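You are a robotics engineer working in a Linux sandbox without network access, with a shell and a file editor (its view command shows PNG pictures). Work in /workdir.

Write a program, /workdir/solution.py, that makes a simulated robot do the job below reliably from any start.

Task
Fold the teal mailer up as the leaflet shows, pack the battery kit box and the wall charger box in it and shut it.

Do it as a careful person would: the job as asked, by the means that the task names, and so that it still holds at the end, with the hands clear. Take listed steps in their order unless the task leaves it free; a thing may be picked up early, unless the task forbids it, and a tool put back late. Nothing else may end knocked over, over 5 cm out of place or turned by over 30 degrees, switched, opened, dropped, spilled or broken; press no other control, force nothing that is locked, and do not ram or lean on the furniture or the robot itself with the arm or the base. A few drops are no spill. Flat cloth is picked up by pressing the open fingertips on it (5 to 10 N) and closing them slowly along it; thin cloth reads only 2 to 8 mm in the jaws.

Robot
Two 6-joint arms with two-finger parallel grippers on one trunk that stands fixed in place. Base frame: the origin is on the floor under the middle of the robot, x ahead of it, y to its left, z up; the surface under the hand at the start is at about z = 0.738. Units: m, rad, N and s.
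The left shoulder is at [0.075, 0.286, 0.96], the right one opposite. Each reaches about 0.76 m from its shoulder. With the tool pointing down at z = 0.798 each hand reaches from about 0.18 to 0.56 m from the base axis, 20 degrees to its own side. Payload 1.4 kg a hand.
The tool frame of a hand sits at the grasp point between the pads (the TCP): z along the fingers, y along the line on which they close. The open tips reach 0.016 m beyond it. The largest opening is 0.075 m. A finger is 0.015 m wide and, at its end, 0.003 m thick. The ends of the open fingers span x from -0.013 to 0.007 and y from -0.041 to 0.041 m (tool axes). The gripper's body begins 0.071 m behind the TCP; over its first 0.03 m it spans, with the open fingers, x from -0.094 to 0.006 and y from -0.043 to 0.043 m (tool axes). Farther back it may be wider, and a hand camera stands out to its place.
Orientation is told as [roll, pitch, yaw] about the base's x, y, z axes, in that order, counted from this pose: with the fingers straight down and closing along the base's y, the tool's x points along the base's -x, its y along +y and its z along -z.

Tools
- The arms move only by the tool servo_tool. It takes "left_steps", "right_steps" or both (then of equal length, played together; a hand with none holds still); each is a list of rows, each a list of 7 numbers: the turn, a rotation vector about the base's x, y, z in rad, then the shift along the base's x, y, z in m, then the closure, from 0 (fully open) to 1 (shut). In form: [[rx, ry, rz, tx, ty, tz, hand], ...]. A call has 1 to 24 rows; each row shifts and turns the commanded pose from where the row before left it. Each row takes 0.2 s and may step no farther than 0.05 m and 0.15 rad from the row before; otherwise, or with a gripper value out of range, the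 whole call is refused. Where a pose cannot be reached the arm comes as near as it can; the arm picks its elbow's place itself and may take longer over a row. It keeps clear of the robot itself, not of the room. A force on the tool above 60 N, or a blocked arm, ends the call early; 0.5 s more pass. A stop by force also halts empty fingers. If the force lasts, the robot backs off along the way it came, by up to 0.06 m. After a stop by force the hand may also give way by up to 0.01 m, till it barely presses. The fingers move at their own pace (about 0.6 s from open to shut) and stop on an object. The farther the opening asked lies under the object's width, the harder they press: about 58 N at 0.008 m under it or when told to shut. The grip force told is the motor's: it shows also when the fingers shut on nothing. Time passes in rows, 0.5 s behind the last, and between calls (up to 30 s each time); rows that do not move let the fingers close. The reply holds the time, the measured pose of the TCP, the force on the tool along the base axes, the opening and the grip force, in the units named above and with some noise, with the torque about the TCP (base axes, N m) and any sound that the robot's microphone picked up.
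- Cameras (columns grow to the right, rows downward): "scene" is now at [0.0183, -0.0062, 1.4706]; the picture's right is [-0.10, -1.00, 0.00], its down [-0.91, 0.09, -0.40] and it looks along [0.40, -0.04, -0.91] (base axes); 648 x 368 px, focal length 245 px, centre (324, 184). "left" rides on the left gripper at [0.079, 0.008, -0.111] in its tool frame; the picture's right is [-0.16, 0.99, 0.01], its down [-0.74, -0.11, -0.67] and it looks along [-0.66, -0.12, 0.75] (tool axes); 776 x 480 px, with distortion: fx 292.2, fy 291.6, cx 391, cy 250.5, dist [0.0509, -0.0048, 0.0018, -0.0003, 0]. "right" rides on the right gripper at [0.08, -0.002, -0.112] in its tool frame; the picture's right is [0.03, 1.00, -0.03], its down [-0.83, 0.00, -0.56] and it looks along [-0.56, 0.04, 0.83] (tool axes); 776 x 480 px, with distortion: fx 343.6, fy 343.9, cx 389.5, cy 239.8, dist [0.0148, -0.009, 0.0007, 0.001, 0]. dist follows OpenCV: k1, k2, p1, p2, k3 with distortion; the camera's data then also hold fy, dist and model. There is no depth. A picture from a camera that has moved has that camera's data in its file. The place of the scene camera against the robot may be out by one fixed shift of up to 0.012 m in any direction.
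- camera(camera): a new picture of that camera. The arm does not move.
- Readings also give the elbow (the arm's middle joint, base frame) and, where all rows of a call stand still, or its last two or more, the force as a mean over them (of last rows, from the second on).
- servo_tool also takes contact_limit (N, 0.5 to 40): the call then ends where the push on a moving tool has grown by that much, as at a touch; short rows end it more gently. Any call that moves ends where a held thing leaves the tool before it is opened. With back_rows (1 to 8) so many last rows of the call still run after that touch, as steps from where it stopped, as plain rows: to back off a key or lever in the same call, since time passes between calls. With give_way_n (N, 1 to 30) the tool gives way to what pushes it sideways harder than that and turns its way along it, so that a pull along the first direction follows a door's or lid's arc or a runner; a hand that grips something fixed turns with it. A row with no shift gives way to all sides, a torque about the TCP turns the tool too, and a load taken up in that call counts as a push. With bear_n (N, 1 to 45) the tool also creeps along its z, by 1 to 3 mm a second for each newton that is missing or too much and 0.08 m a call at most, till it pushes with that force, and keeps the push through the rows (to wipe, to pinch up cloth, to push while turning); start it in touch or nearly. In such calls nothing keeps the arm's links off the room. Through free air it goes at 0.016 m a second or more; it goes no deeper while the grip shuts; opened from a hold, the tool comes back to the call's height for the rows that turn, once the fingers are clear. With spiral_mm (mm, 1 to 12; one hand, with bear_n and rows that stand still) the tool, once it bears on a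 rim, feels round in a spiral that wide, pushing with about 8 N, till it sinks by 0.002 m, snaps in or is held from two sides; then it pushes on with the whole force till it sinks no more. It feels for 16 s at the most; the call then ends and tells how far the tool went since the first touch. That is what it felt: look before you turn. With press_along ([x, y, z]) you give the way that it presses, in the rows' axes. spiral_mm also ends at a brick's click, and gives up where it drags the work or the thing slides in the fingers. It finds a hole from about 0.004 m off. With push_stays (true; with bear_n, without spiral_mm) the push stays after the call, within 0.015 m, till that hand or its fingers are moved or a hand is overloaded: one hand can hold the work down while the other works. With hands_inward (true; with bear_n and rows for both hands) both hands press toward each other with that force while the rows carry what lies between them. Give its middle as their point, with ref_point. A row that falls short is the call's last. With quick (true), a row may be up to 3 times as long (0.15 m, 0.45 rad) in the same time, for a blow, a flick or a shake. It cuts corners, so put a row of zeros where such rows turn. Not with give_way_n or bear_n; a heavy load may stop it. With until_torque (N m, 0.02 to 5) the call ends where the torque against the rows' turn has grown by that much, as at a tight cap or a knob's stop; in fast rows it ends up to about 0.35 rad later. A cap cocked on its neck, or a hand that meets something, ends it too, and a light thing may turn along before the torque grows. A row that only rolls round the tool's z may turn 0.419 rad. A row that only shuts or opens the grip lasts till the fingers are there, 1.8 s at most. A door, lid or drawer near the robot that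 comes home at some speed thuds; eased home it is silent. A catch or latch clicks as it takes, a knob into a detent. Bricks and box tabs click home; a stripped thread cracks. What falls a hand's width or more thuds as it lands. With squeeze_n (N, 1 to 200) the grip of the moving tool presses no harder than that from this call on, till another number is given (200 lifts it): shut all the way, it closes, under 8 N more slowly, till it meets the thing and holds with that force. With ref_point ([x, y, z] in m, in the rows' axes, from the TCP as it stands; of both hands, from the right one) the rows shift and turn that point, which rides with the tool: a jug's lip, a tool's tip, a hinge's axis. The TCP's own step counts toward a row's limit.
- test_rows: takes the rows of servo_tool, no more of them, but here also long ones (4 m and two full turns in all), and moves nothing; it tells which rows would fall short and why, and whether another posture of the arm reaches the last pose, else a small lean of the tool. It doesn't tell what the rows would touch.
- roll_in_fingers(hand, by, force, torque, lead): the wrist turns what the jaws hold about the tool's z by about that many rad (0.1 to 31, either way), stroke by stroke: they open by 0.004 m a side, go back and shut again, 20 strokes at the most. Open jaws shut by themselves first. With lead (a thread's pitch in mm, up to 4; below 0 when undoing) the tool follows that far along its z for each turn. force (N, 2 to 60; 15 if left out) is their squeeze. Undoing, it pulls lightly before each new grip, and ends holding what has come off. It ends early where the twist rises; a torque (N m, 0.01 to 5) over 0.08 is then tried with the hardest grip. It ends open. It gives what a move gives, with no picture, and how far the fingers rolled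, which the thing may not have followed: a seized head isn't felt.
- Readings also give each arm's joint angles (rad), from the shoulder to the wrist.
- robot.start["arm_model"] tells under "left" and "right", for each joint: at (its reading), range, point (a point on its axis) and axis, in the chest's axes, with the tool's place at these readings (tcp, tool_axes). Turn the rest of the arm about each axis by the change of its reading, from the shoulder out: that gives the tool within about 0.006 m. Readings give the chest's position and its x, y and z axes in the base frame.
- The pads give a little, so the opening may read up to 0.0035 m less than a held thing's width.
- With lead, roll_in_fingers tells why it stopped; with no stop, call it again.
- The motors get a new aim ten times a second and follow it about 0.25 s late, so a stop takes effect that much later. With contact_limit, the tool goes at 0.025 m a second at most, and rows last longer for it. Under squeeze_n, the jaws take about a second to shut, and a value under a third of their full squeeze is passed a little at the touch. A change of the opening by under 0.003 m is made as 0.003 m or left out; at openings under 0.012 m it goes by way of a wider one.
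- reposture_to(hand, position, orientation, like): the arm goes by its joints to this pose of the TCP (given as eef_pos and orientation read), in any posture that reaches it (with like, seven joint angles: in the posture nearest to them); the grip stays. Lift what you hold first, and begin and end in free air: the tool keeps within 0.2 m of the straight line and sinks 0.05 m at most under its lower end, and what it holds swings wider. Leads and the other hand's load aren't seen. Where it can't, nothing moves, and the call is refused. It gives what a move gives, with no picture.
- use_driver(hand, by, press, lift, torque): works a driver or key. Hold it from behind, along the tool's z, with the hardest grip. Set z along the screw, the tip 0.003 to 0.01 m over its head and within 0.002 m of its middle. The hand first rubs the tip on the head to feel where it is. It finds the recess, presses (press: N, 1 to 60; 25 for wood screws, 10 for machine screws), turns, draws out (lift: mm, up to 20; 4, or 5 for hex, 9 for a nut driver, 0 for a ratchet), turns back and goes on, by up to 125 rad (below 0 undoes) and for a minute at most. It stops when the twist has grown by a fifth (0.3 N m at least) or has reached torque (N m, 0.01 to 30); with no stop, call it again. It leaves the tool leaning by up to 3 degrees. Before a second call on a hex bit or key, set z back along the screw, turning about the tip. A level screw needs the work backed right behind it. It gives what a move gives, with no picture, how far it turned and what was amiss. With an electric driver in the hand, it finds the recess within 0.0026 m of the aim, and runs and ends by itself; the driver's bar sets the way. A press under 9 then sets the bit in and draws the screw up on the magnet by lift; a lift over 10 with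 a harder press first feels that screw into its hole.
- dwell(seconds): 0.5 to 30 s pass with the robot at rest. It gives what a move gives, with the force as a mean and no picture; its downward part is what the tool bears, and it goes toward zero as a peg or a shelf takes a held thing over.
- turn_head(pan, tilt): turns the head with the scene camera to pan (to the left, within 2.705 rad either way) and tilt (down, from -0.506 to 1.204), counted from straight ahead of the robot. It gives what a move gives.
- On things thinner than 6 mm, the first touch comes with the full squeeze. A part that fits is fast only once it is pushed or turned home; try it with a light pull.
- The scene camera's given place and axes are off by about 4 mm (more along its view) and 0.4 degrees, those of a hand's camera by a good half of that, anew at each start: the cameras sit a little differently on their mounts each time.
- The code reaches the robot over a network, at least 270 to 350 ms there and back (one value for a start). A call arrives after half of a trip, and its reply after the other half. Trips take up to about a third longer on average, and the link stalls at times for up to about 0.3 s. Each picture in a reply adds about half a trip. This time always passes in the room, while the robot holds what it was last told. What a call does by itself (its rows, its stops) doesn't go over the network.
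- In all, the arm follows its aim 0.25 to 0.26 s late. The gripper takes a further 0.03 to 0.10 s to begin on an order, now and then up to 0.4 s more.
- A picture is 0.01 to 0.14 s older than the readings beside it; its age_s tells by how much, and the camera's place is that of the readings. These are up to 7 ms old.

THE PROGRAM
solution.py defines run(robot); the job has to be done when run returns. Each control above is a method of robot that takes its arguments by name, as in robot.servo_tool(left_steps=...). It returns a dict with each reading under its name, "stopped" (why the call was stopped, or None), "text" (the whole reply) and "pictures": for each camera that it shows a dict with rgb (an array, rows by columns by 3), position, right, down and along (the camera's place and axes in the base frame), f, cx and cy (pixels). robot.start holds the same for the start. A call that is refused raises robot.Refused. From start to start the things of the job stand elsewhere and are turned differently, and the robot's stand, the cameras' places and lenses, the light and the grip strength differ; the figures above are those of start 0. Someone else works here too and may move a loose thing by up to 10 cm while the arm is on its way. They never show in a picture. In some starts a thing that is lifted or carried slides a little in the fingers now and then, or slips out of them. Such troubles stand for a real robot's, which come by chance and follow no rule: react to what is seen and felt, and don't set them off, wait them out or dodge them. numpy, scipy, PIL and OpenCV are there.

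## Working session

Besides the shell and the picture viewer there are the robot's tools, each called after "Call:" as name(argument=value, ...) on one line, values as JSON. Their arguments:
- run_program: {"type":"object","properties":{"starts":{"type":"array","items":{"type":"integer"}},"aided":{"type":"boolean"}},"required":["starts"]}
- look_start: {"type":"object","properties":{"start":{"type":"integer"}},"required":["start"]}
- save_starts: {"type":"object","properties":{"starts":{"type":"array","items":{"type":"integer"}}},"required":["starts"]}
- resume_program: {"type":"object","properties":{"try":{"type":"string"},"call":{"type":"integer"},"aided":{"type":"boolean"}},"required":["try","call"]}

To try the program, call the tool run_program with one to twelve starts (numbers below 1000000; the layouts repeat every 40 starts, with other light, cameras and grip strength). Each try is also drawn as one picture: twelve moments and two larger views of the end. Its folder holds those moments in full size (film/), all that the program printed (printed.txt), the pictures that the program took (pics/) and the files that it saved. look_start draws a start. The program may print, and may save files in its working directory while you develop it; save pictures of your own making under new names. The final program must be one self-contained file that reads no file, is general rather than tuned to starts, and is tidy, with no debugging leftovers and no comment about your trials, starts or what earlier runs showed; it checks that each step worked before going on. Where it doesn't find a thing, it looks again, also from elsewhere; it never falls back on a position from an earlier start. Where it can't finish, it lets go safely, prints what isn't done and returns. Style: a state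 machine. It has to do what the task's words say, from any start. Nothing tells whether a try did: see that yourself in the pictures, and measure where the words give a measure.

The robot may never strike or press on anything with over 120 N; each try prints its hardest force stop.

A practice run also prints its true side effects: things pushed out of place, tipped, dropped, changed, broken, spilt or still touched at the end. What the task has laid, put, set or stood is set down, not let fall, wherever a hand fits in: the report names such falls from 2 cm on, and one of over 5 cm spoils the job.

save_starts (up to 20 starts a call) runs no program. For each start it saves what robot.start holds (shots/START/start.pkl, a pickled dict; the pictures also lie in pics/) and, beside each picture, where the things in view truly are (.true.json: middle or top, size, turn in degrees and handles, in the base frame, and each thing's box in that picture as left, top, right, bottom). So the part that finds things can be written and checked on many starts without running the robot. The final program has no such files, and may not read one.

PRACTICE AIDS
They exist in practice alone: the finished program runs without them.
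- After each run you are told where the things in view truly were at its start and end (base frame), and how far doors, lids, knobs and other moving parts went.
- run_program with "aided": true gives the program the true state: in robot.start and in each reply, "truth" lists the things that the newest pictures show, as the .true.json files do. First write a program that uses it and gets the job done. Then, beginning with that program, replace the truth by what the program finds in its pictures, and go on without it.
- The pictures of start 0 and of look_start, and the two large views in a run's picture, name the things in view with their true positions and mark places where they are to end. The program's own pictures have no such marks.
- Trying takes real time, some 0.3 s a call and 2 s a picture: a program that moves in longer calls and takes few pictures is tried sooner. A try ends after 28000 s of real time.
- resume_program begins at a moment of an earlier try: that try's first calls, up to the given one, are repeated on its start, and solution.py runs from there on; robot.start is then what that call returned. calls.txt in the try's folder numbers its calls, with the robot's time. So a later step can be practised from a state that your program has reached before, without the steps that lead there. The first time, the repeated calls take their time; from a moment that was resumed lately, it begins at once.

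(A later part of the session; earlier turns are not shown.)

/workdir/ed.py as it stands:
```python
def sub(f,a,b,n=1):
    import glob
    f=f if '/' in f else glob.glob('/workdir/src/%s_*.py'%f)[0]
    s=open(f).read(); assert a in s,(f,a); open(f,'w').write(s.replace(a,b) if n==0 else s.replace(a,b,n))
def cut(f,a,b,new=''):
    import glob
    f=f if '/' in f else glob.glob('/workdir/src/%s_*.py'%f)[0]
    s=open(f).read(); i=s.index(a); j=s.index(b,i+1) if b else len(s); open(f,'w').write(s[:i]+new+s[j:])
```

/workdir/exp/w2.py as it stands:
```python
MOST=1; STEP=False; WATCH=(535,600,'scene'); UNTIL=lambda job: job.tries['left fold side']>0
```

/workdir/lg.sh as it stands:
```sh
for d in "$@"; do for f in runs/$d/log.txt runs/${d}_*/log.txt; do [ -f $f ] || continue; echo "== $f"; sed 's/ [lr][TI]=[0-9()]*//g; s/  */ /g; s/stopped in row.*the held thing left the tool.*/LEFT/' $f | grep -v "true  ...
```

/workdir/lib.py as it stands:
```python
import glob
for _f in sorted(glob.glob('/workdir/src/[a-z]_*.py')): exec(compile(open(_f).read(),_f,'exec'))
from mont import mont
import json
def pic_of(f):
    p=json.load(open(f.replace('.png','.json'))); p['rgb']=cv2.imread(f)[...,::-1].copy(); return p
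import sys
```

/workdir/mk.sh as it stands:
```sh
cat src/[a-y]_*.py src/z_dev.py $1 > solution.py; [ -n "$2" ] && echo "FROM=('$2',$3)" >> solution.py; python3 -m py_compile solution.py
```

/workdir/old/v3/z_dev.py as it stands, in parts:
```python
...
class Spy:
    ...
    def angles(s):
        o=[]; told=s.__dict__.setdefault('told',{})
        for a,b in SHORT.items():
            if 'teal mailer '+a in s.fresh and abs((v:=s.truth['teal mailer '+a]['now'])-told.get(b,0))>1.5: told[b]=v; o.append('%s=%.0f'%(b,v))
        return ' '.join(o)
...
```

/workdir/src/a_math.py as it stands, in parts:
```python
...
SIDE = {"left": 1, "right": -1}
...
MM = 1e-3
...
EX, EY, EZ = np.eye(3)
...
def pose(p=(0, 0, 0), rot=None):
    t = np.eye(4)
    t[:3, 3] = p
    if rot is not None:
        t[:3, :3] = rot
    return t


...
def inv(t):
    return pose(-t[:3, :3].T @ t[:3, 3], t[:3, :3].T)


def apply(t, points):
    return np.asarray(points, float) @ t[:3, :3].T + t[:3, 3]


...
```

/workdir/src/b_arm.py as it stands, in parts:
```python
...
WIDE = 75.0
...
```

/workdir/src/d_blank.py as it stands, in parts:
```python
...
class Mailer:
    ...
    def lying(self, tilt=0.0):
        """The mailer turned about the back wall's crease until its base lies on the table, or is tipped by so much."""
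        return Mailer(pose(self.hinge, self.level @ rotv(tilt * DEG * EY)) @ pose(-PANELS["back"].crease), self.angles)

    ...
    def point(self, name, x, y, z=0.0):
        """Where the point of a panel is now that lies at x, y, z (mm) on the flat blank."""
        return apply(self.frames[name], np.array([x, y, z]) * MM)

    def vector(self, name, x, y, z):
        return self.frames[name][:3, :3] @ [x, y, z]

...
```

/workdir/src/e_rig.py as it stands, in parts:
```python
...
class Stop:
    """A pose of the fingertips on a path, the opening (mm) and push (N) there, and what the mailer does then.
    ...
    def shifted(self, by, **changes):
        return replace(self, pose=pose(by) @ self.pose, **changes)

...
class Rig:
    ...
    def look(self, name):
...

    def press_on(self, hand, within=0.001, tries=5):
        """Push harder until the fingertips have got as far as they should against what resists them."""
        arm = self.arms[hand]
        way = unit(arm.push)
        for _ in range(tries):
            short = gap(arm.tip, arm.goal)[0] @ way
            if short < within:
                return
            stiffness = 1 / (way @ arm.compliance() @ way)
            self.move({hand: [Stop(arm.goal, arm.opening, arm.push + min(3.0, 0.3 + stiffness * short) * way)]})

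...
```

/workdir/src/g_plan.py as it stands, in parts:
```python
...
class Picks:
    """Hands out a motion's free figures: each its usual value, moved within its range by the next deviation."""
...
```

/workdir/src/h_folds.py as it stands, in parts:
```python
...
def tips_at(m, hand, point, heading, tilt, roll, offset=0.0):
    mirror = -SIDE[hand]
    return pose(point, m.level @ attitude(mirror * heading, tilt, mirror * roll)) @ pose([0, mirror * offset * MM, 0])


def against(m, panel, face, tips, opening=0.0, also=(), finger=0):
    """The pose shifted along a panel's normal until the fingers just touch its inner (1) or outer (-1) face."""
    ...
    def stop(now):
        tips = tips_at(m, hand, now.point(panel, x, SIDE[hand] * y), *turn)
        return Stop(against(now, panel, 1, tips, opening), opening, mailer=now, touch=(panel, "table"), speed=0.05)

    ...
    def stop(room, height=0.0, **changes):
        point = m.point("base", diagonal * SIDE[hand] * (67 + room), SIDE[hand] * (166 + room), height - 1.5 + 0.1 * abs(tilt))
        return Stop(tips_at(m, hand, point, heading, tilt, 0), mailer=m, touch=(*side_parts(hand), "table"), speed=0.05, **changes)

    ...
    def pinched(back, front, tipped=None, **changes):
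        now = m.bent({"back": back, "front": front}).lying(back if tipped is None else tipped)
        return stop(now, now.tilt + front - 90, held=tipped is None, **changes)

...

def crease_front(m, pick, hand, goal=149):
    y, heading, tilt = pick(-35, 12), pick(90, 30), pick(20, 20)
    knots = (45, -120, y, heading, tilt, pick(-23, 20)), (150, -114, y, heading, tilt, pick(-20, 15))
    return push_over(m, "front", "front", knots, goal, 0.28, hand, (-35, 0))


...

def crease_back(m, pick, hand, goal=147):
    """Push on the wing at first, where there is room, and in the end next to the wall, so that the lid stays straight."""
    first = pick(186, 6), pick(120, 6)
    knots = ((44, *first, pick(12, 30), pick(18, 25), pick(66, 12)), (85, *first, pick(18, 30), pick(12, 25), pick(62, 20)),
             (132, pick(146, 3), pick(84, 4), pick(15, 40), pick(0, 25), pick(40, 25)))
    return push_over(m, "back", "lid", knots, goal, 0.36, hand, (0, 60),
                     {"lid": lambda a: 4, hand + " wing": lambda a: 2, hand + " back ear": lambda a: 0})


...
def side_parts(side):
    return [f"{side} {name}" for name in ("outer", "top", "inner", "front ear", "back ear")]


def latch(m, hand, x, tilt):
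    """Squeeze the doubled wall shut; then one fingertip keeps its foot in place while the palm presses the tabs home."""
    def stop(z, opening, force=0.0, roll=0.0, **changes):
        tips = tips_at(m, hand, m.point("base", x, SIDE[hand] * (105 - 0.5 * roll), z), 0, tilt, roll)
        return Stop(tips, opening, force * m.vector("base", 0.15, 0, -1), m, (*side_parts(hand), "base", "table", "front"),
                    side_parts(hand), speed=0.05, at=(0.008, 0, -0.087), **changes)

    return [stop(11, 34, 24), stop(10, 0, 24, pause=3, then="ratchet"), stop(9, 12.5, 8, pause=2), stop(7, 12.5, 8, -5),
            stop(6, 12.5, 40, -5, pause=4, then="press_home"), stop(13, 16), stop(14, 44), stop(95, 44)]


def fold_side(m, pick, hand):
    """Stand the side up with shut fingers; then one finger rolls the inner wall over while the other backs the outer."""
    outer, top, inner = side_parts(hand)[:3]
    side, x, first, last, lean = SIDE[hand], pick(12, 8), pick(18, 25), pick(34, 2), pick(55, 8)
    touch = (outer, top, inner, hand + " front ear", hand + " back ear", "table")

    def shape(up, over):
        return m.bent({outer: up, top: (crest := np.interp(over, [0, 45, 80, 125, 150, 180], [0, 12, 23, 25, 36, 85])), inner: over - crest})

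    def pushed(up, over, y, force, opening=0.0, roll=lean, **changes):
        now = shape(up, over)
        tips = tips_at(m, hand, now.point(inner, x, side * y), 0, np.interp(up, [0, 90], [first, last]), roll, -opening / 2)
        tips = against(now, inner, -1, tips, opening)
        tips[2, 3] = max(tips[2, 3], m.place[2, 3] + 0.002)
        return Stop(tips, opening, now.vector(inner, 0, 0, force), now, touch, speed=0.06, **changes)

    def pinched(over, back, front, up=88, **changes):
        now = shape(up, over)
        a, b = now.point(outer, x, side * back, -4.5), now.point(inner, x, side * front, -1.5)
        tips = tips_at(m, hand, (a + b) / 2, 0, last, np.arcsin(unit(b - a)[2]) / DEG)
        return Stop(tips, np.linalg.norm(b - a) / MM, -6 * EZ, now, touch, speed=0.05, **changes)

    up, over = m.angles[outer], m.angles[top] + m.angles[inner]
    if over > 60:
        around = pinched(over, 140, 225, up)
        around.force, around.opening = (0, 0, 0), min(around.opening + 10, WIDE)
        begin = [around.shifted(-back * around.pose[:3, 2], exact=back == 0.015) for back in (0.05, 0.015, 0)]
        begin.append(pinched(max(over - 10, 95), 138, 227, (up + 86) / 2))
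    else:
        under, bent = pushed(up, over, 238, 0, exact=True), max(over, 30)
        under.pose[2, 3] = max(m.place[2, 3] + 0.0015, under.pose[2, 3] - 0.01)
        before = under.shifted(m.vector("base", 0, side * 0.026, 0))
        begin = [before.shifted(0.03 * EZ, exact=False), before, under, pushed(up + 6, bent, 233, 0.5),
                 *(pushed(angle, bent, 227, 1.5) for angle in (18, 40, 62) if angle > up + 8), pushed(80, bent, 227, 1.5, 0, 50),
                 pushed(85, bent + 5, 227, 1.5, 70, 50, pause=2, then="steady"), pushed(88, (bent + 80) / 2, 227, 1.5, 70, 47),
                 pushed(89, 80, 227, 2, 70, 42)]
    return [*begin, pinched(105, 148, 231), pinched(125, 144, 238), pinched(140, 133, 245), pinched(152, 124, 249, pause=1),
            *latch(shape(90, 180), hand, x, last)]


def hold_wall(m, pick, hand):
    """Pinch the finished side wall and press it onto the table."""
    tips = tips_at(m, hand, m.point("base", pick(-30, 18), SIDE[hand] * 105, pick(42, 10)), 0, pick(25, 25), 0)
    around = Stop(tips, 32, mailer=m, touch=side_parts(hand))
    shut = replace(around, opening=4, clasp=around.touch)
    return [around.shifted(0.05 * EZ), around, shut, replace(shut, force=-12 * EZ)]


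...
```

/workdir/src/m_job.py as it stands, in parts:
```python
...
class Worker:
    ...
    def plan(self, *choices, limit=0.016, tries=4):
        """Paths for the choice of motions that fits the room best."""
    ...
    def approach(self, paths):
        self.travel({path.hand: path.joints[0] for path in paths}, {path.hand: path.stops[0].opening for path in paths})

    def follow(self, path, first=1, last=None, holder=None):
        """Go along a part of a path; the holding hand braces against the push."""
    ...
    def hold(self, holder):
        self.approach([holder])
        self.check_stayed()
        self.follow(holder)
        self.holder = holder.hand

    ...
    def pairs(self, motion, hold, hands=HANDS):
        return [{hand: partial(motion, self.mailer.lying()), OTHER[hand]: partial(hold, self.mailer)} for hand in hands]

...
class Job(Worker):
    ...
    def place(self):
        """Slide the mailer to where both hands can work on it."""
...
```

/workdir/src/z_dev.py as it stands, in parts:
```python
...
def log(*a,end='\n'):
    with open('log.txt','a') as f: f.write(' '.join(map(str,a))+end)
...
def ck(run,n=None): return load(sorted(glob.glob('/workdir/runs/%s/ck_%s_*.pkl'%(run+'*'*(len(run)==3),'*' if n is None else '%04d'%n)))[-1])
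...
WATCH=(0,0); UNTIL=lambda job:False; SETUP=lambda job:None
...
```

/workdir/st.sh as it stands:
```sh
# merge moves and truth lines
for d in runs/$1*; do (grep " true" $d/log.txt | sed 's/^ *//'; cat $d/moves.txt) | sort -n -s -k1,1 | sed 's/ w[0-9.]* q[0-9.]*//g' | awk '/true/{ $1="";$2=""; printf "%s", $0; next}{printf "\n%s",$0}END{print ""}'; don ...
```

Call:
resume_program(try="100_start18", call=526, aided=true)

```text
start 18: the program ran to its end; ended at 1158 s after 14 calls; force stops 1, the hardest at 65 N; side effects: post box is still touched; post box left side is still touched; post box left inner is still touched; picture: runs/103_start18/film.png
truly, at the start (base frame, m): teal mailer middle [0.28, 0.157, 0.733], turned -101.0 degrees; battery kit box middle [0.293, -0.167, 0.74], turned 106.0 degrees; teal mailer inside top [0.284, 0.156, 0.735], turned -101.0 degrees; wall charger box middle [0.395, -0.108, 0.745], turned 139.0 degrees; teal mailer back wall middle [0.379, 0.138, 0.733], turned to -0.0 degrees (shut 90.0, open 0.0); teal mailer right inner wall middle [0.239, -0.057, 0.733], turned to 0.0 degrees (shut 90.0, open 0.0); teal mailer front wall middle [0.181, 0.176, 0.733], turned to 0.0 degrees (shut 90.0, open 0.0); teal mailer right wall top middle [0.246, -0.021, 0.733], turned to 0.0 degrees (shut 90.0, open 0.0); teal mailer right back ear middle [0.352, 0.006, 0.733], turned to 0.0 degrees (shut 90.0, open 0.0); teal mailer left outer wall middle [0.307, 0.297, 0.733], turned to 0.0 degrees (shut 90.0, open 0.0); teal mailer right outer wall middle [0.253, 0.017, 0.733], turned to 0.0 degrees (shut 90.0, open 0.0); camera module middle [0.418, -0.26, 0.749], turned -83.0 degrees; teal mailer left back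 ear middle [0.403, 0.271, 0.733], turned to 0.0 degrees (shut 90.0, open 0.0); teal mailer left front ear middle [0.208, 0.308, 0.733], turned to -0.0 degrees (shut 90.0, open 0.0); teal mailer left wall top middle [0.314, 0.335, 0.733], turned to 0.0 degrees (shut 90.0, open 0.0); teal mailer right front ear middle [0.157, 0.043, 0.733], turned to -0.0 degrees (shut 90.0, open 0.0)
truly, at the end (base frame, m): teal mailer middle [0.404, 0.055, 0.733], turned -88.0 degrees; battery kit box middle [0.343, -0.437, 0.74], turned -90.0 degrees; teal mailer inside top [0.408, 0.055, 0.735], turned -88.0 degrees; wall charger box middle [0.285, -0.298, 0.745], turned 120.0 degrees; teal mailer left inner wall middle [0.401, 0.133, 0.79], turned to 112.6 degrees (shut 90.0, open 0.0); teal mailer left wall top middle [0.4, 0.162, 0.806], turned to 10.3 degrees (shut 90.0, open 0.0); teal mailer left outer wall middle [0.4, 0.163, 0.768], turned to 90.3 degrees (shut 90.0, open 0.0); teal mailer left back ear middle [0.447, 0.161, 0.773], turned to 90.5 degrees (shut 90.0, open 0.0); teal mailer left front ear middle [0.357, 0.158, 0.772], turned to 90.5 degrees (shut 90.0, open 0.0); teal mailer right front ear middle [0.364, -0.055, 0.772], turned to 84.1 degrees (shut 90.0, open 0.0); teal mailer front wall middle [0.331, 0.052, 0.767], turned to 78.3 degrees (shut 90.0, open 0.0); teal mailer right back ear middle [0.454, -0.053, 0.773], turned to 80.9 degrees (shut 90.0, open 0.0); teal mailer right outer wall middle [0.409, -0.088, 0.733], turned to 0.2 degrees (shut 90.0, open 0.0); teal mailer back wall middle [0.48, 0.058, 0.767], turned to 75.0 degrees (shut 90.0, open 0.0); teal mailer left lid wing middle [0.5, 0.181, 0.864], turned to 1.4 degrees (shut 90.0,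 open 0.0); teal mailer right wall top middle [0.411, -0.126, 0.733], turned to -0.2 degrees (shut 90.0, open 0.0)
truly, parts that move: teal mailer back wall turns from 90 (shut) to 0 (open) degrees: -0 at the start, -0 to 75 on the way, 75 at the end; teal mailer right inner wall turns from 90 (shut) to 0 (open) degrees: 0 at the start, 0 to 0.2 on the way, 0.2 at the end; teal mailer front wall turns from 90 (shut) to 0 (open) degrees: 0 at the start, 0 to 78.5 on the way, 78.3 at the end; teal mailer right wall top turns from 90 (shut) to 0 (open) degrees: 0 at the start, -0.2 to 0 on the way, -0.2 at the end; teal mailer right back ear turns from 90 (shut) to 0 (open) degrees: 0 at the start, 0 to 81 on the way, 80.9 at the end; teal mailer left outer wall turns from 90 (shut) to 0 (open) degrees: 0 at the start, 0 to 92.8 on the way, 90.3 at the end; teal mailer right outer wall turns from 90 (shut) to 0 (open) degrees: 0 at the start, 0 to 0.2 on the way, 0.2 at the end; teal mailer left back ear turns from 90 (shut) to 0 (open) degrees: 0 at the start, 0 to 99.1 on the way, 90.5 at the end
```

```bash
cd /workdir && sh lg.sh 103 | grep -v true; sh st.sh 103 | sed 's/|r [^@]*//' | cut -c1-130 | tail -n +5
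```

```text
== runs/103_start18/log.txt
resumed /workdir/runs/100_start18/ck_0526_.pkl
526 PLAN fold_side l[12,18,34,55] r[-12,35,45,26,12] 1s
 [540] stopped in row 8 (left hand): the force on the tool passed its limit at 65 N (the readings are from after the 
In state sides: stopped in row 8 (left hand): the force on the tool passed its limit at 65 N (the readings are from after the stop); the commanded pose is now the measure
END recover 540 real 42 cpu 3
535 |l 12,112,97 e0.4,-6.5,8.6 F-0,-0,3 p-0,-1,-1 @467,60,733/3 lFE=88 lBE=87 lO=83 lT=10 lI=30
540 |l 23,85,56 e11.2,-19.8,46.1 F0,-1,2 p4,-0,-24 
```

```bash
cd /workdir && cat > exp/w3.py <<'E'
MOST=1; STEP=True; WATCH=(539,700,'scene'); UNTIL=lambda job: job.tries['left fold side']>0
import inspect
_s=open('/workdir/src/h_folds.py').read(); _s=_s[_s.index('def fold_side'):_s.index('def hold_wall')]
_s=_s[:_s.index('    return [*begin')].replace('side * back, -4.5','side * back, -12')+'''    return [*begin, *(pinched(a, np.interp(a,[90,150],[152,137]), 234) for a in (95,105,113,121,129,137,145,153,160))]\n'''
exec(_s)
def SETUP(job):
    work,holder=job.plan(*job.pairs(fold_side,hold_inside,['left'])); job.hold(holder); job.approach([work]); job.follow(work,holder=holder); job.rig.look('left'); job.tries['left fold side']=1
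E
sh mk.sh exp/w3.py 100_start18 526
```

```text
(no output)
```

Call:
resume_program(try="100_start18", call=526, aided=true)

```text
start 18: the program ran to its end; ended at 1175 s after 38 calls; force stops 0; side effects: post box is still touched; post box left inner is still touched; picture: runs/104_start18/film.png
truly, at the start (base frame, m): teal mailer middle [0.28, 0.157, 0.733], turned -101.0 degrees; battery kit box middle [0.293, -0.167, 0.74], turned 106.0 degrees; teal mailer inside top [0.284, 0.156, 0.735], turned -101.0 degrees; wall charger box middle [0.395, -0.108, 0.745], turned 139.0 degrees; teal mailer back wall middle [0.379, 0.138, 0.733], turned to -0.0 degrees (shut 90.0, open 0.0); teal mailer right inner wall middle [0.239, -0.057, 0.733], turned to 0.0 degrees (shut 90.0, open 0.0); teal mailer front wall middle [0.181, 0.176, 0.733], turned to 0.0 degrees (shut 90.0, open 0.0); teal mailer right wall top middle [0.246, -0.021, 0.733], turned to 0.0 degrees (shut 90.0, open 0.0); teal mailer right back ear middle [0.352, 0.006, 0.733], turned to 0.0 degrees (shut 90.0, open 0.0); teal mailer left outer wall middle [0.307, 0.297, 0.733], turned to 0.0 degrees (shut 90.0, open 0.0); teal mailer right outer wall middle [0.253, 0.017, 0.733], turned to 0.0 degrees (shut 90.0, open 0.0); camera module middle [0.418, -0.26, 0.749], turned -83.0 degrees; teal mailer left back ear middle [0.403, 0.271, 0.733], turned to 0.0 degrees (shut 90.0, open 0.0); teal mailer left front ear middle [0.208, 0.308, 0.733], turned to -0.0 degrees (shut 90.0, open 0.0); teal mailer left wall top middle [0.314, 0.335, 0.733], turned to 0.0 degrees (shut 90.0, open 0.0); teal mailer right front ear middle [0.157, 0.043, 0.733], turned to -0.0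 degrees (shut 90.0, open 0.0)
truly, at the end (base frame, m): teal mailer middle [0.401, 0.057, 0.733], turned -87.0 degrees; battery kit box middle [0.343, -0.437, 0.74], turned -90.0 degrees; teal mailer inside top [0.405, 0.057, 0.735], turned -87.0 degrees; wall charger box middle [0.285, -0.298, 0.745], turned 120.0 degrees; teal mailer left inner wall middle [0.396, 0.142, 0.78], turned to 111.5 degrees (shut 90.0, open 0.0); teal mailer left outer wall middle [0.395, 0.165, 0.768], turned to 89.9 degrees (shut 90.0, open 0.0); teal mailer left wall top middle [0.395, 0.163, 0.805], turned to 34.1 degrees (shut 90.0, open 0.0); teal mailer left back ear middle [0.438, 0.163, 0.771], turned to 90.4 degrees (shut 90.0, open 0.0); teal mailer left front ear middle [0.352, 0.159, 0.771], turned to 90.4 degrees (shut 90.0, open 0.0); teal mailer right front ear middle [0.364, -0.054, 0.771], turned to 84.1 degrees (shut 90.0, open 0.0); teal mailer front wall middle [0.328, 0.052, 0.767], turned to 79.3 degrees (shut 90.0, open 0.0); teal mailer right back ear middle [0.45, -0.05, 0.771], turned to 81.0 degrees (shut 90.0, open 0.0); teal mailer right outer wall middle [0.409, -0.086, 0.733], turned to 0.0 degrees (shut 90.0, open 0.0); teal mailer back wall middle [0.474, 0.061, 0.767], turned to 79.2 degrees (shut 90.0, open 0.0); teal mailer left lid wing middle [0.484, 0.184, 0.866], turned to 1.5 degrees (shut 90.0, open 0.0); teal mailer right wall top middle [0.411, -0.124, 0.733], turned to -0.2 degrees (shut 90.0, open 0.0)
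truly, parts that move: teal mailer back wall turns from 90 (shut) to 0 (open) degrees: -0 at the start, -0 to 79.2 on the way, 79.2 at the end; teal mailer right inner wall turns from 90 (shut) to 0 (open) degrees: 0 at the start, 0 to 0.2 on the way, 0.2 at the end; teal mailer front wall turns from 90 (shut) to 0 (open) degrees: 0 at the start, 0 to 79.3 on the way, 79.3 at the end; teal mailer right wall top turns from 90 (shut) to 0 (open) degrees: 0 at the start, -0.2 to 0 on the way, -0.2 at the end; teal mailer right back ear turns from 90 (shut) to 0 (open) degrees: 0 at the start, 0 to 81 on the way, 81 at the end; teal mailer left outer wall turns from 90 (shut) to 0 (open) degrees: 0 at the start, 0 to 92.8 on the way, 89.9 at the end; teal mailer right outer wall turns from 90 (shut) to 0 (open) degrees: 0 at the start, 0 to 0 on the way, 0 at the end; teal mailer left back ear turns from 90 (shut) to 0 (open) degrees: 0 at the start, 0 to 99.4 on the way, 90.4 at the end
```

```bash
cd /workdir && sh lg.sh 104 | grep -v true; (grep " true" runs/104*/log.txt | sed 's/^ *//'; cat runs/104*/moves.txt) | sort -n -s -k1,1 | sed 's/ q[0-9.]*//g; s/|r .*//' | awk '/true/{ $1="";$2=""; printf "%s", $0; next}{printf "\n%s",$0}END{print ""}' | tail -n +6; ls runs/104*/pics/*left.png
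```

```text
== runs/104_start18/log.txt
resumed /workdir/runs/100_start18/ck_0526_.pkl
526 PLAN fold_side l[12,18,34,55] r[-12,35,45,26,12] 0s
 [559] LEFT
END clear 564 real 71 cpu 1
541 |l 12,98,82 e0.0,-3.7,2.2 F-1,0,6 p-0,-1,-1 w69.9   @467,60,733/3 lFE=90 lBE=90 lO=90 lT=14 lI=38
543 |l 11,91,61 e-1.3,-0.4,-2.4 F-2,0,3 p-0,-0,-2 w69.9   @467,60,733/3 lFE=88 lBE=88 lO=86 lT=16 lI=76
545 |l 10,96,53 e-1.5,6.0,-4.8 F2,1,3 p0,0,-6 w69.9   @467,60,733/3 lFE=89 lBE=92 lO=88 lT=13 lI=93
547 |l 11,91,51 e-1.3,0.9,-2.5 F-2,2,8 p0,0,-6 w67.2   @467,60,733/3 lFE=102 lBE=99 lO=93 lT=11 lI=97
549 |l 11,92,49 e-1.1,1.2,1.1 F-4,3,11 p0,0,-6 w64.3   @467,60,733/3 lFE=97 lBE=95 lO=92 lT=11 lI=102
551 |l 11,95,45 e-0.8,2.5,1.5 F-4,5,12 p0,0,-6 w60.5   @467,60,733/3 lFE=93 lBE=92 lO=91 lT=15 lI=107
553 |l 12,93,45 e-0.3,-0.9,5.1 F-6,5,16 p0,0,-6 w55.4   @467,60,733/3 lFE=93 lBE=92 lO=91 lT=18 lI=106
555 |l 12,92,45 e0.1,-4.0,8.5 F-7,5,18 p0,0,-6 w51.4   @467,60,733/3 lFE=93 lBE=92 lO=91 lT=20 lI=107
557 |l 13,90,43 e1.2,-8.6,9.8 F-7,4,18 p0,0,-6 w45.6   @467,60,733/3 lFE=93 lBE=92 lO=91 lT=23 lI=107
560 |l 15,92,37 e3.2,-8.7,7.3 F-5,0,17 p0,0,-6 w40.5   @467,60,733/3 B=78 lFE=92 lBE=92 lO=91 lT=26 lI=112
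562 |l 15,92,34 e2.9,-11.4,6.3 F-5,3,16 p0,0,-6 w37.0   @467,60,733/3 B=79 lFE=91 lBE=91 lO=90 lT=33 lI=112
runs/104_start18/pics/624_left.png
```

```bash
cd /workdir && python3 - <<'E'
from ed import *
sub('h','''now.point(outer, x, side * back, -4.5)''','''now.point(outer, x, side * back, -12)''')
sub('h','''np.linalg.norm(b - a) / MM, -6 * EZ''','''np.linalg.norm(b - a) / MM, np.interp(over, [100, 135], [-4, -9]) * EZ''')
cut('h','    return [*begin, pinched(105','\n\n\ndef hold_wall','''    return [*begin, pinched(105, 148, 232), pinched(125, 143, 235), pinched(140, 138, 237, exact=True),
            pinched(158, 131, 240, exact=True), *latch(shape(90, 180), hand, x, last)]''')
sub('h','min(around.opening + 10, WIDE)','min(around.opening + 4, WIDE)')
sub('h','''[stop(11, 34, 24), stop(10, 0, 24, pause=3, then="ratchet"), stop(9, 12.5, 8, pause=2), stop(7, 12.5, 8, -5),''','''[stop(21, 20, 6), stop(20, 0, 6, pause=3, then="ratchet"), stop(19, 13, pause=2), stop(8, 13, 5, -5),''')
sub('h','stop(6, 12.5, 40, -5, pause=4','stop(6, 13, 40, -5, pause=4')
sub('e','def press_on(self, hand, within=0.001, tries=5)','def press_on(self, hand, within=0.0012, tries=5)')
sub('h','(132, pick(146, 3), pick(84, 4)','(128, pick(132, 2), pick(82, 4)')
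sub('h','def crease_back(m, pick, hand, goal=147)','def crease_back(m, pick, hand, goal=150)')
sub('h','def crease_front(m, pick, hand, goal=149)','def crease_front(m, pick, hand, goal=151)')
sub('h','and in the end next to the wall, so','and in the end on the wall itself, so')
E
sh mk.sh exp/w2.py 100_start18 526; cat > st.sh <<'E'
for d in runs/$1*; do (grep " true" $d/log.txt | sed 's/^ *//'; cat $d/moves.txt) | sort -n -s -k1,1 | sed "s/ q[0-9.]*//g; s/|$2 [^|]*//" | awk '/true/{ $1="";$2=""; printf "%s", $0; next}{printf "\n%s",$0}END{print ""}' | grep '|'; done
E
```

```text
(no output)
```

Call:
resume_program(try="100_start18", call=526, aided=true)

```text
start 18: the program ran to its end; ended at 1171 s after 33 calls; force stops 1, the hardest at 67 N; side effects: post box is still touched; post box left side is still touched; post box left inner is still touched; picture: runs/105_start18/film.png
truly, at the start (base frame, m): teal mailer middle [0.28, 0.157, 0.733], turned -101.0 degrees; battery kit box middle [0.293, -0.167, 0.74], turned 106.0 degrees; teal mailer inside top [0.284, 0.156, 0.735], turned -101.0 degrees; wall charger box middle [0.395, -0.108, 0.745], turned 139.0 degrees; teal mailer back wall middle [0.379, 0.138, 0.733], turned to -0.0 degrees (shut 90.0, open 0.0); teal mailer right inner wall middle [0.239, -0.057, 0.733], turned to 0.0 degrees (shut 90.0, open 0.0); teal mailer front wall middle [0.181, 0.176, 0.733], turned to 0.0 degrees (shut 90.0, open 0.0); teal mailer right wall top middle [0.246, -0.021, 0.733], turned to 0.0 degrees (shut 90.0, open 0.0); teal mailer right back ear middle [0.352, 0.006, 0.733], turned to 0.0 degrees (shut 90.0, open 0.0); teal mailer left outer wall middle [0.307, 0.297, 0.733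], turned to 0.0 degrees (shut 90.0, open 0.0); teal mailer right outer wall middle [0.253, 0.017, 0.733], turned to 0.0 degrees (shut 90.0, open 0.0); camera module middle [0.418, -0.26, 0.749], turned -83.0 degrees; teal mailer left back ear middle [0.403, 0.271, 0.733], turned to 0.0 degrees (shut 90.0, open 0.0); teal mailer left front ear middle [0.208, 0.308, 0.733], turned to -0.0 degrees (shut 90.0, open 0.0); teal mailer left wall top middle [0.314, 0.335, 0.733], turned to 0.0 degrees (shut 90.0, open 0.0); teal mailer right front ear middle [0.157, 0.043, 0.733], turned to -0.0 degrees (shut 90.0, open 0.0)
truly, at the end (base frame, m): teal mailer middle [0.401, 0.056, 0.733], turned -87.0 degrees; battery kit box middle [0.343, -0.437, 0.74], turned -90.0 degrees; teal mailer inside top [0.405, 0.056, 0.735], turned -87.0 degrees; wall charger box middle [0.285, -0.298, 0.745], turned 120.0 degrees; teal mailer left inner wall middle [0.397, 0.139, 0.781], turned to 107.6 degrees (shut 90.0, open 0.0); teal mailer left outer wall middle [0.395, 0.164, 0.768], turned to 90.7 degrees (shut 90.0, open 0.0); teal mailer left wall top middle [0.395, 0.161, 0.805], turned to 34.4 degrees (shut 90.0, open 0.0); teal mailer left back ear middle [0.439, 0.162, 0.772], turned to 92.2 degrees (shut 90.0, open 0.0); teal mailer left front ear middle [0.352, 0.157, 0.771], turned to 92.2 degrees (shut 90.0, open 0.0); teal mailer right front ear middle [0.365, -0.054, 0.771], turned to 84.1 degrees (shut 90.0, open 0.0); teal mailer front wall middle [0.329, 0.052, 0.767], turned to 79.3 degrees (shut 90.0, open 0.0); teal mailer right back ear middle [0.452, -0.051, 0.772], turned to 80.9 degrees (shut 90.0, open 0.0); teal mailer right outer wall middle [0.41, -0.087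, 0.733], turned to 0.2 degrees (shut 90.0, open 0.0); teal mailer back wall middle [0.475, 0.06, 0.767], turned to 78.9 degrees (shut 90.0, open 0.0); teal mailer left lid wing middle [0.485, 0.184, 0.866], turned to 1.5 degrees (shut 90.0, open 0.0); teal mailer right wall top middle [0.412, -0.124, 0.733], turned to -0.2 degrees (shut 90.0, open 0.0)
truly, parts that move: teal mailer back wall turns from 90 (shut) to 0 (open) degrees: -0 at the start, -0 to 78.9 on the way, 78.9 at the end; teal mailer right inner wall turns from 90 (shut) to 0 (open) degrees: 0 at the start, 0 to 0.2 on the way, 0.2 at the end; teal mailer front wall turns from 90 (shut) to 0 (open) degrees: 0 at the start, 0 to 79.3 on the way, 79.3 at the end; teal mailer right wall top turns from 90 (shut) to 0 (open) degrees: 0 at the start, -0.2 to 0 on the way, -0.2 at the end; teal mailer right back ear turns from 90 (shut) to 0 (open) degrees: 0 at the start, 0 to 81 on the way, 80.9 at the end; teal mailer left outer wall turns from 90 (shut) to 0 (open) degrees: 0 at the start, 0 to 93.3 on the way, 90.7 at the end; teal mailer right outer wall turns from 90 (shut) to 0 (open) degrees: 0 at the start, 0 to 0.2 on the way, 0.2 at the end; teal mailer left back ear turns from 90 (shut) to 0 (open) degrees: 0 at the start, 0 to 101 on the way, 92.2 at the end
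```

```bash
cd /workdir && sh lg.sh 105 | grep -v true; sh st.sh 105 r
```

```text
== runs/105_start18/log.txt
resumed /workdir/runs/100_start18/ck_0526_.pkl
526 PLAN fold_side l[12,18,34,55] r[-12,35,45,26,12] 0s
 [553] left hand out of reach, approached as far as the arm can: row 1 (row 1: the arm would meet the robot's body; s
 [555] left hand out of reach, approached as far as the arm can: row 1 (row 1: the arm would meet the robot's body; s
 [556] left hand out of reach, approached as far as the arm can: row 1 (row 1: the arm would meet the robot's body; s
 [557] left hand out of reach, approached as far as the arm can: row 1 (row 1: the arm would meet the robot's body; s
 [558] left hand out of reach, approached as far as the arm can: row 1 (row 1: the arm would meet the robot's body; s
 [559] left hand out of reach, approached as far as the arm can: row 1 (row 1: the arm would meet the robot's body; s
 [559] stopped in row 2 (right hand): the force on the tool passed its limit at 67 N (the readings are from after the
In state sides: stopped in row 2 (right hand): the force on the tool passed its limit at 67 N (the readings are from after the stop); the commanded pose is now the measur
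END recover 559 real 62 cpu 2
531 |l 10,265,2 e-1.9,-0.3,0.4 F-2,-1,2 p0,0,0 w0.0 
535 |l 8,236,2 e-3.7,-2.9,0.1 F1,1,-2 p0,0,0 w0.0   @467,60,733/3 lI=15
539 |l 13,114,98 e0.7,-4.9,9.9 F0,0,3 p-0,-1,-1 w69.9   @467,60,733/3 lFE=87 lBE=87 lO=82 lT=10 lI=30
543 |l 11,83,53 e-0.8,-13.0,19.8 F-14,10,32 p0,0,-9 w51.0   @467,60,733/3 lFE=106 lBE=101 lO=93 lT=13 lI=94
545 |l 12,83,52 e-0.5,-12.6,19.4 F-10,8,33 p0,0,-12 w50.4   @467,60,733/3 lFE=105 lBE=99 lO=93 lT=14 lI=95
547 |l 11,85,50 e-0.8,-11.1,17.3 F-11,7,34 p0,0,-15 w50.4   @467,60,733/3 lFE=102 lBE=97 lO=92 lT=14 lI=99
549 |l 9,90,46 e-3.2,-6.4,12.5 F-9,8,34 p0,0,-18 w50.4   @467,60,733/3 lFE=93 lBE=92 lO=91 lT=11 lI=112
551 |l 9,92,41 e-3.3,-4.2,7.9 F-6,6,33 p0,0,-21 w50.4   @467,60,733/3 lFE=94 lBE=93 lO=91 lT=20 lI=106
553 |l 9,92,40 e-3.0,-3.6,6.7 F-5,5,32 p0,0,-24 w50.6   @467,60,733/3 lFE=94 lBE=93 lO=91 lT=23 lI=106
559 |l 14,89,34 e2.0,-11.9,11.1 F-3,2,7 p0,0,-9 w39.7 
```

```bash
cd /workdir && python3 - <<'E'
from ed import *
cut('h','def fold_side','\n\n\ndef hold_wall','''def fold_side(m, pick, hand):
    """Stand the side up with shut fingers; then one finger rolls the inner wall over while the other backs the outer.

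    The fingers stay wide open meanwhile, since they would jam if both bore on the card."""
    outer, top, inner = side_parts(hand)[:3]
    side, x, first, last, lean = SIDE[hand], pick(12, 8), pick(18, 25), pick(33, 2), pick(55, 8)

    def shape(up, over):
        crest = np.interp(over, [0, 45, 110, 150, 180], [0, 12, 18, 36, 85])
        return m.bent({outer: up, top: crest, inner: over - crest})

    def pushed(up, over, force, opening=0.0, roll=lean, y=227, **changes):
        now = shape(up, over)
        tips = tips_at(m, hand, now.point(inner, x, side * y), 0, np.interp(up, [0, 82], [first, last]), roll, -opening / 2)
        tips = against(now, inner, -1, tips, opening)
        tips[2, 3] = max(tips[2, 3], m.place[2, 3] + 0.002)
        return Stop(tips, opening, now.vector(inner, 0, 0, force) if over < 90 else -force * EZ, now, (*side_parts(hand), "table"),
                    speed=0.06, at=(0, -side * opening / 2 * MM, 0), **changes)

    up, over = m.angles[outer], m.angles[top] + m.angles[inner]
    if over > 60:
        around = pushed(up, over, 0, 64, 42)
        begin = [around.shifted(-back * around.pose[:3, 2], exact=back == 0.015) for back in (0.05, 0.015, 0)]
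        begin.append(pushed((up + 82) / 2, max(over, 95), 3, 60, 36))
    else:
        under, bent = pushed(up, over, 0, y=238, exact=True), max(over, 30)
        under.pose[2, 3] = max(m.place[2, 3] + 0.0015, under.pose[2, 3] - 0.01)
        before = under.shifted(m.vector("base", 0, side * 0.026, 0))
        begin = [before.shifted(0.03 * EZ, exact=False), before, under, pushed(up + 6, bent, 0.5, y=233),
                 *(pushed(angle, bent, 1.5) for angle in (18, 40, 62) if angle > up + 8), pushed(80, bent, 1.5, 0, 50),
                 pushed(82, bent + 8, 1.5, 70, 50, pause=2, then="steady"), pushed(84, (bent + 85) / 2, 3, 70, 47),
                 pushed(84, 85, 4, 70, 40)]
    return [*begin, pushed(82, 108, 6, 70, 25), pushed(82, 128, 8, 66, 12), pushed(83, 148, 11, 54, 4, exact=True),
            *latch(shape(90, 180), hand, x, last)]''')
sub('h','''[stop(21, 20, 6), stop(20, 0, 6, pause=3, then="ratchet"), stop(19, 13, pause=2), stop(8, 13, 5, -5),''','''[stop(33, 18, 6), stop(31, 0, 6, pause=3), stop(30, 24, 4, pause=1), stop(15, 22, 6),
            stop(14, 0, 6, pause=3, then="ratchet"), stop(14, 13, pause=2), stop(8, 13, 5, -5),''')
E
python3 - <<'E'
from lib import *
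j=ck('100_start18',526); m=j.mailer.lying()
for s in fold_side(m,Picks(),'left')[8:15]: print(apply(inv(m.place)@s.pose,s.at)*1e3, apply(inv(m.place)@s.pose,np.negative(s.at))*1e3,s.opening)
E
sh mk.sh exp/w2.py 100_start18 526
```

```text
[ 12.  100.1 114.7] [ 12.  145.1  61.1] 70
[ 12.   83.7 105.5] [ 12.  131.4  54.3] 70
[12.  72.9 87.2] [ 12.  126.5  42.2] 70
[12.  73.8 71.1] [ 12.  137.2  41.5] 70
[12.  62.8 80.8] [ 12.  127.3  67.1] 66
[12.  48.5 72. ] [ 12.  102.3  68.2] 54
[-42.1 105.  101.6] [ 66.1 105.  -35.6] 18
```

Call:
resume_program(try="100_start18", call=526, aided=true)

```text
start 18: the program ran to its end; ended at 1225 s after 48 calls; force stops 0; side effects: none; picture: runs/106_start18/film.png
truly, at the start (base frame, m): teal mailer middle [0.28, 0.157, 0.733], turned -101.0 degrees; battery kit box middle [0.293, -0.167, 0.74], turned 106.0 degrees; teal mailer inside top [0.284, 0.156, 0.735], turned -101.0 degrees; wall charger box middle [0.395, -0.108, 0.745], turned 139.0 degrees; teal mailer back wall middle [0.379, 0.138, 0.733], turned to -0.0 degrees (shut 90.0, open 0.0); teal mailer right inner wall middle [0.239, -0.057, 0.733], turned to 0.0 degrees (shut 90.0, open 0.0); teal mailer front wall middle [0.181, 0.176, 0.733], turned to 0.0 degrees (shut 90.0, open 0.0); teal mailer right wall top middle [0.246, -0.021, 0.733], turned to 0.0 degrees (shut 90.0, open 0.0); teal mailer right back ear middle [0.352, 0.006, 0.733], turned to 0.0 degrees (shut 90.0, open 0.0); teal mailer left outer wall middle [0.307, 0.297, 0.733], turned to 0.0 degrees (shut 90.0, open 0.0); teal mailer right outer wall middle [0.253, 0.017, 0.733], turned to 0.0 degrees (shut 90.0, open 0.0); camera module middle [0.418, -0.26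, 0.749], turned -83.0 degrees; teal mailer left back ear middle [0.403, 0.271, 0.733], turned to 0.0 degrees (shut 90.0, open 0.0); teal mailer left front ear middle [0.208, 0.308, 0.733], turned to -0.0 degrees (shut 90.0, open 0.0); teal mailer left wall top middle [0.314, 0.335, 0.733], turned to 0.0 degrees (shut 90.0, open 0.0); teal mailer right front ear middle [0.157, 0.043, 0.733], turned to -0.0 degrees (shut 90.0, open 0.0)
truly, at the end (base frame, m): teal mailer middle [0.405, 0.057, 0.733], turned -89.0 degrees; battery kit box middle [0.343, -0.437, 0.74], turned -90.0 degrees; teal mailer inside top [0.409, 0.057, 0.735], turned -89.0 degrees; wall charger box middle [0.285, -0.298, 0.745], turned 120.0 degrees; teal mailer left lid wing middle [0.501, 0.181, 0.865], turned to 1.4 degrees (shut 90.0, open 0.0); teal mailer right lid wing middle [0.505, -0.065, 0.865], turned to 1.3 degrees (shut 90.0, open 0.0); teal mailer tuck flap middle [0.525, 0.058, 0.957], turned to 0.2 degrees (shut 90.0, open 0.0); teal mailer left inner wall middle [0.403, 0.173, 0.805], turned to 71.6 degrees (shut 90.0, open 0.0); teal mailer left wall top middle [0.403, 0.206, 0.792], turned to 39.0 degrees (shut 90.0, open 0.0); teal mailer lid middle [0.503, 0.058, 0.863], turned to 0.7 degrees (shut 90.0, open 0.0); teal mailer right front ear middle [0.363, -0.052, 0.772], turned to 84.1 degrees (shut 90.0, open 0.0); teal mailer right back ear middle [0.452, -0.052, 0.773], turned to 80.9 degrees (shut 90.0, open 0.0); teal mailer left back ear middle [0.449, 0.167, 0.773], turned to 81.5 degrees (shut 90.0, open 0.0); teal mailer left front ear middle [0.36, 0.164, 0.772], turned to 83.8 degrees (shut 90.0, open 0.0); teal mailer left outer wall middle [0.403, 0.186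, 0.761], turned to 53.1 degrees (shut 90.0, open 0.0); teal mailer right outer wall middle [0.407, -0.086, 0.733], turned to 0.0 degrees (shut 90.0, open 0.0)
truly, parts that move: teal mailer back wall turns from 90 (shut) to 0 (open) degrees: -0 at the start, -0 to 83.6 on the way, 75.9 at the end; teal mailer right inner wall turns from 90 (shut) to 0 (open) degrees: 0 at the start, 0 to 0.2 on the way, 0.2 at the end; teal mailer front wall turns from 90 (shut) to 0 (open) degrees: 0 at the start, 0 to 83.6 on the way, 78.6 at the end; teal mailer right wall top turns from 90 (shut) to 0 (open) degrees: 0 at the start, -0.2 to 0 on the way, -0.2 at the end; teal mailer right back ear turns from 90 (shut) to 0 (open) degrees: 0 at the start, 0 to 81 on the way, 80.9 at the end; teal mailer left outer wall turns from 90 (shut) to 0 (open) degrees: 0 at the start, 0 to 95.2 on the way, 53.1 at the end; teal mailer right outer wall turns from 90 (shut) to 0 (open) degrees: 0 at the start, 0 to 0 on the way, 0 at the end; teal mailer left back ear turns from 90 (shut) to 0 (open) degrees: 0 at the start, 0 to 114 on the way, 81.5 at the end
```

```bash
cd /workdir && sh lg.sh 106 | grep -v true; sh st.sh 106 r
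```

```text
== runs/106_start18/log.txt
resumed /workdir/runs/100_start18/ck_0526_.pkl
526 PLAN fold_side l[12,18,33,55] r[-12,35,45,26,12] 0s
 574 saw 0.90 @399,52/1.1 lO=57(53) 2s
END clear 574 real 156 cpu 5
531 |l 11,265,2 e-0.6,0.1,0.3 F-2,-1,2 p0,0,0 w0.0 
532 |l 10,240,2 e-2.1,0.1,0.7 F1,1,-3 p0,0,0 w0.0 
537 |l 14,116,97 e1.6,-6.8,9.0 F0,-0,4 p-0,-1,-1 w69.9   @467,60,733/3 lFE=88 lBE=87 lO=82 lT=9 lI=29
541 |l 11,84,66 e-1.0,8.6,-3.6 F-0,1,12 p0,0,-11 w54.2   @467,60,733/3 lFE=117 lBE=114 lO=95 lT=12 lI=88
544 |l 26,102,44 e13.5,-3.5,29.9 F-15,3,33 p1,-0,-6 w17.0   @472,58,733/1 B=81 lFE=90 lBE=90 lO=90 lT=35 lI=125
546 |l 30,105,25 e17.8,-0.2,10.9 F-1,-0,10 p1,-0,-6 w8.4   @472,57,733/1 F=82 B=82 lFE=90 lBE=90 lO=90 lT=56 lI=124
548 |l 27,108,9 e15.4,0.4,3.4 F-3,-2,39 p6,-0,-40 w13.7   @471,58,733/1 F=83 B=83 lFE=90 lBE=90 lO=90 lT=59 lI=120
550 |l 27,103,10 e15.8,-0.2,4.4 F-3,-6,36 p7,-0,-48 w17.2   @471,58,733/1 F=83 B=83 lFE=90 lBE=90 lO=90 lT=61 lI=112
552 |l 27,109,9 e15.0,-0.4,2.5 F-10,3,49 p8,-0,-56 w14.1   @471,58,733/1 F=84 B=84 lFE=90 lBE=90 lO=90 lT=69 lI=111
554 |l 29,102,10 e17.2,0.8,4.3 F-6,-6,47 p9,0,-59 w16.8   @471,58,733/1 F=84 B=84 lFE=90 lBE=90 lO=90 lT=70 lI=109
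556 |l 28,109,9 e15.5,-3.6,1.9 F-12,6,54 p9,0,-61 w15.8   @472,57,733/1 F=84 B=84 lFE=91 lBE=91 lO=90 lT=69 lI=110
558 |l 30,103,10 e17.9,-1.2,4.2 F-7,-5,47 p9,0,-58 w17.2   @472,57,733/1 F=84 B=84 lFE=90 lBE=90 lO=90 lT=70 lI=109
560 |l 29,109,9 e16.6,-4.5,2.1 F-12,8,54 p9,0,-60 w16.2   @472,57,733/1 F=84 B=84 lFE=90 lBE=90 lO=90 lT=70 lI=110
562 |l 30,102,10 e18.3,-0.5,4.5 F-7,-4,46 p9,0,-57 w17.0   @472,57,733/1 F=84 B=84 lFE=90 lBE=90 lO=90 lT=70 lI=109
565 |l 8,111,92 e-4.3,5.8,-2.7 F-1,0,-1 p0,0,0 w43.9   @472,57,733/1 lO=53 lT=39 lI=72
```

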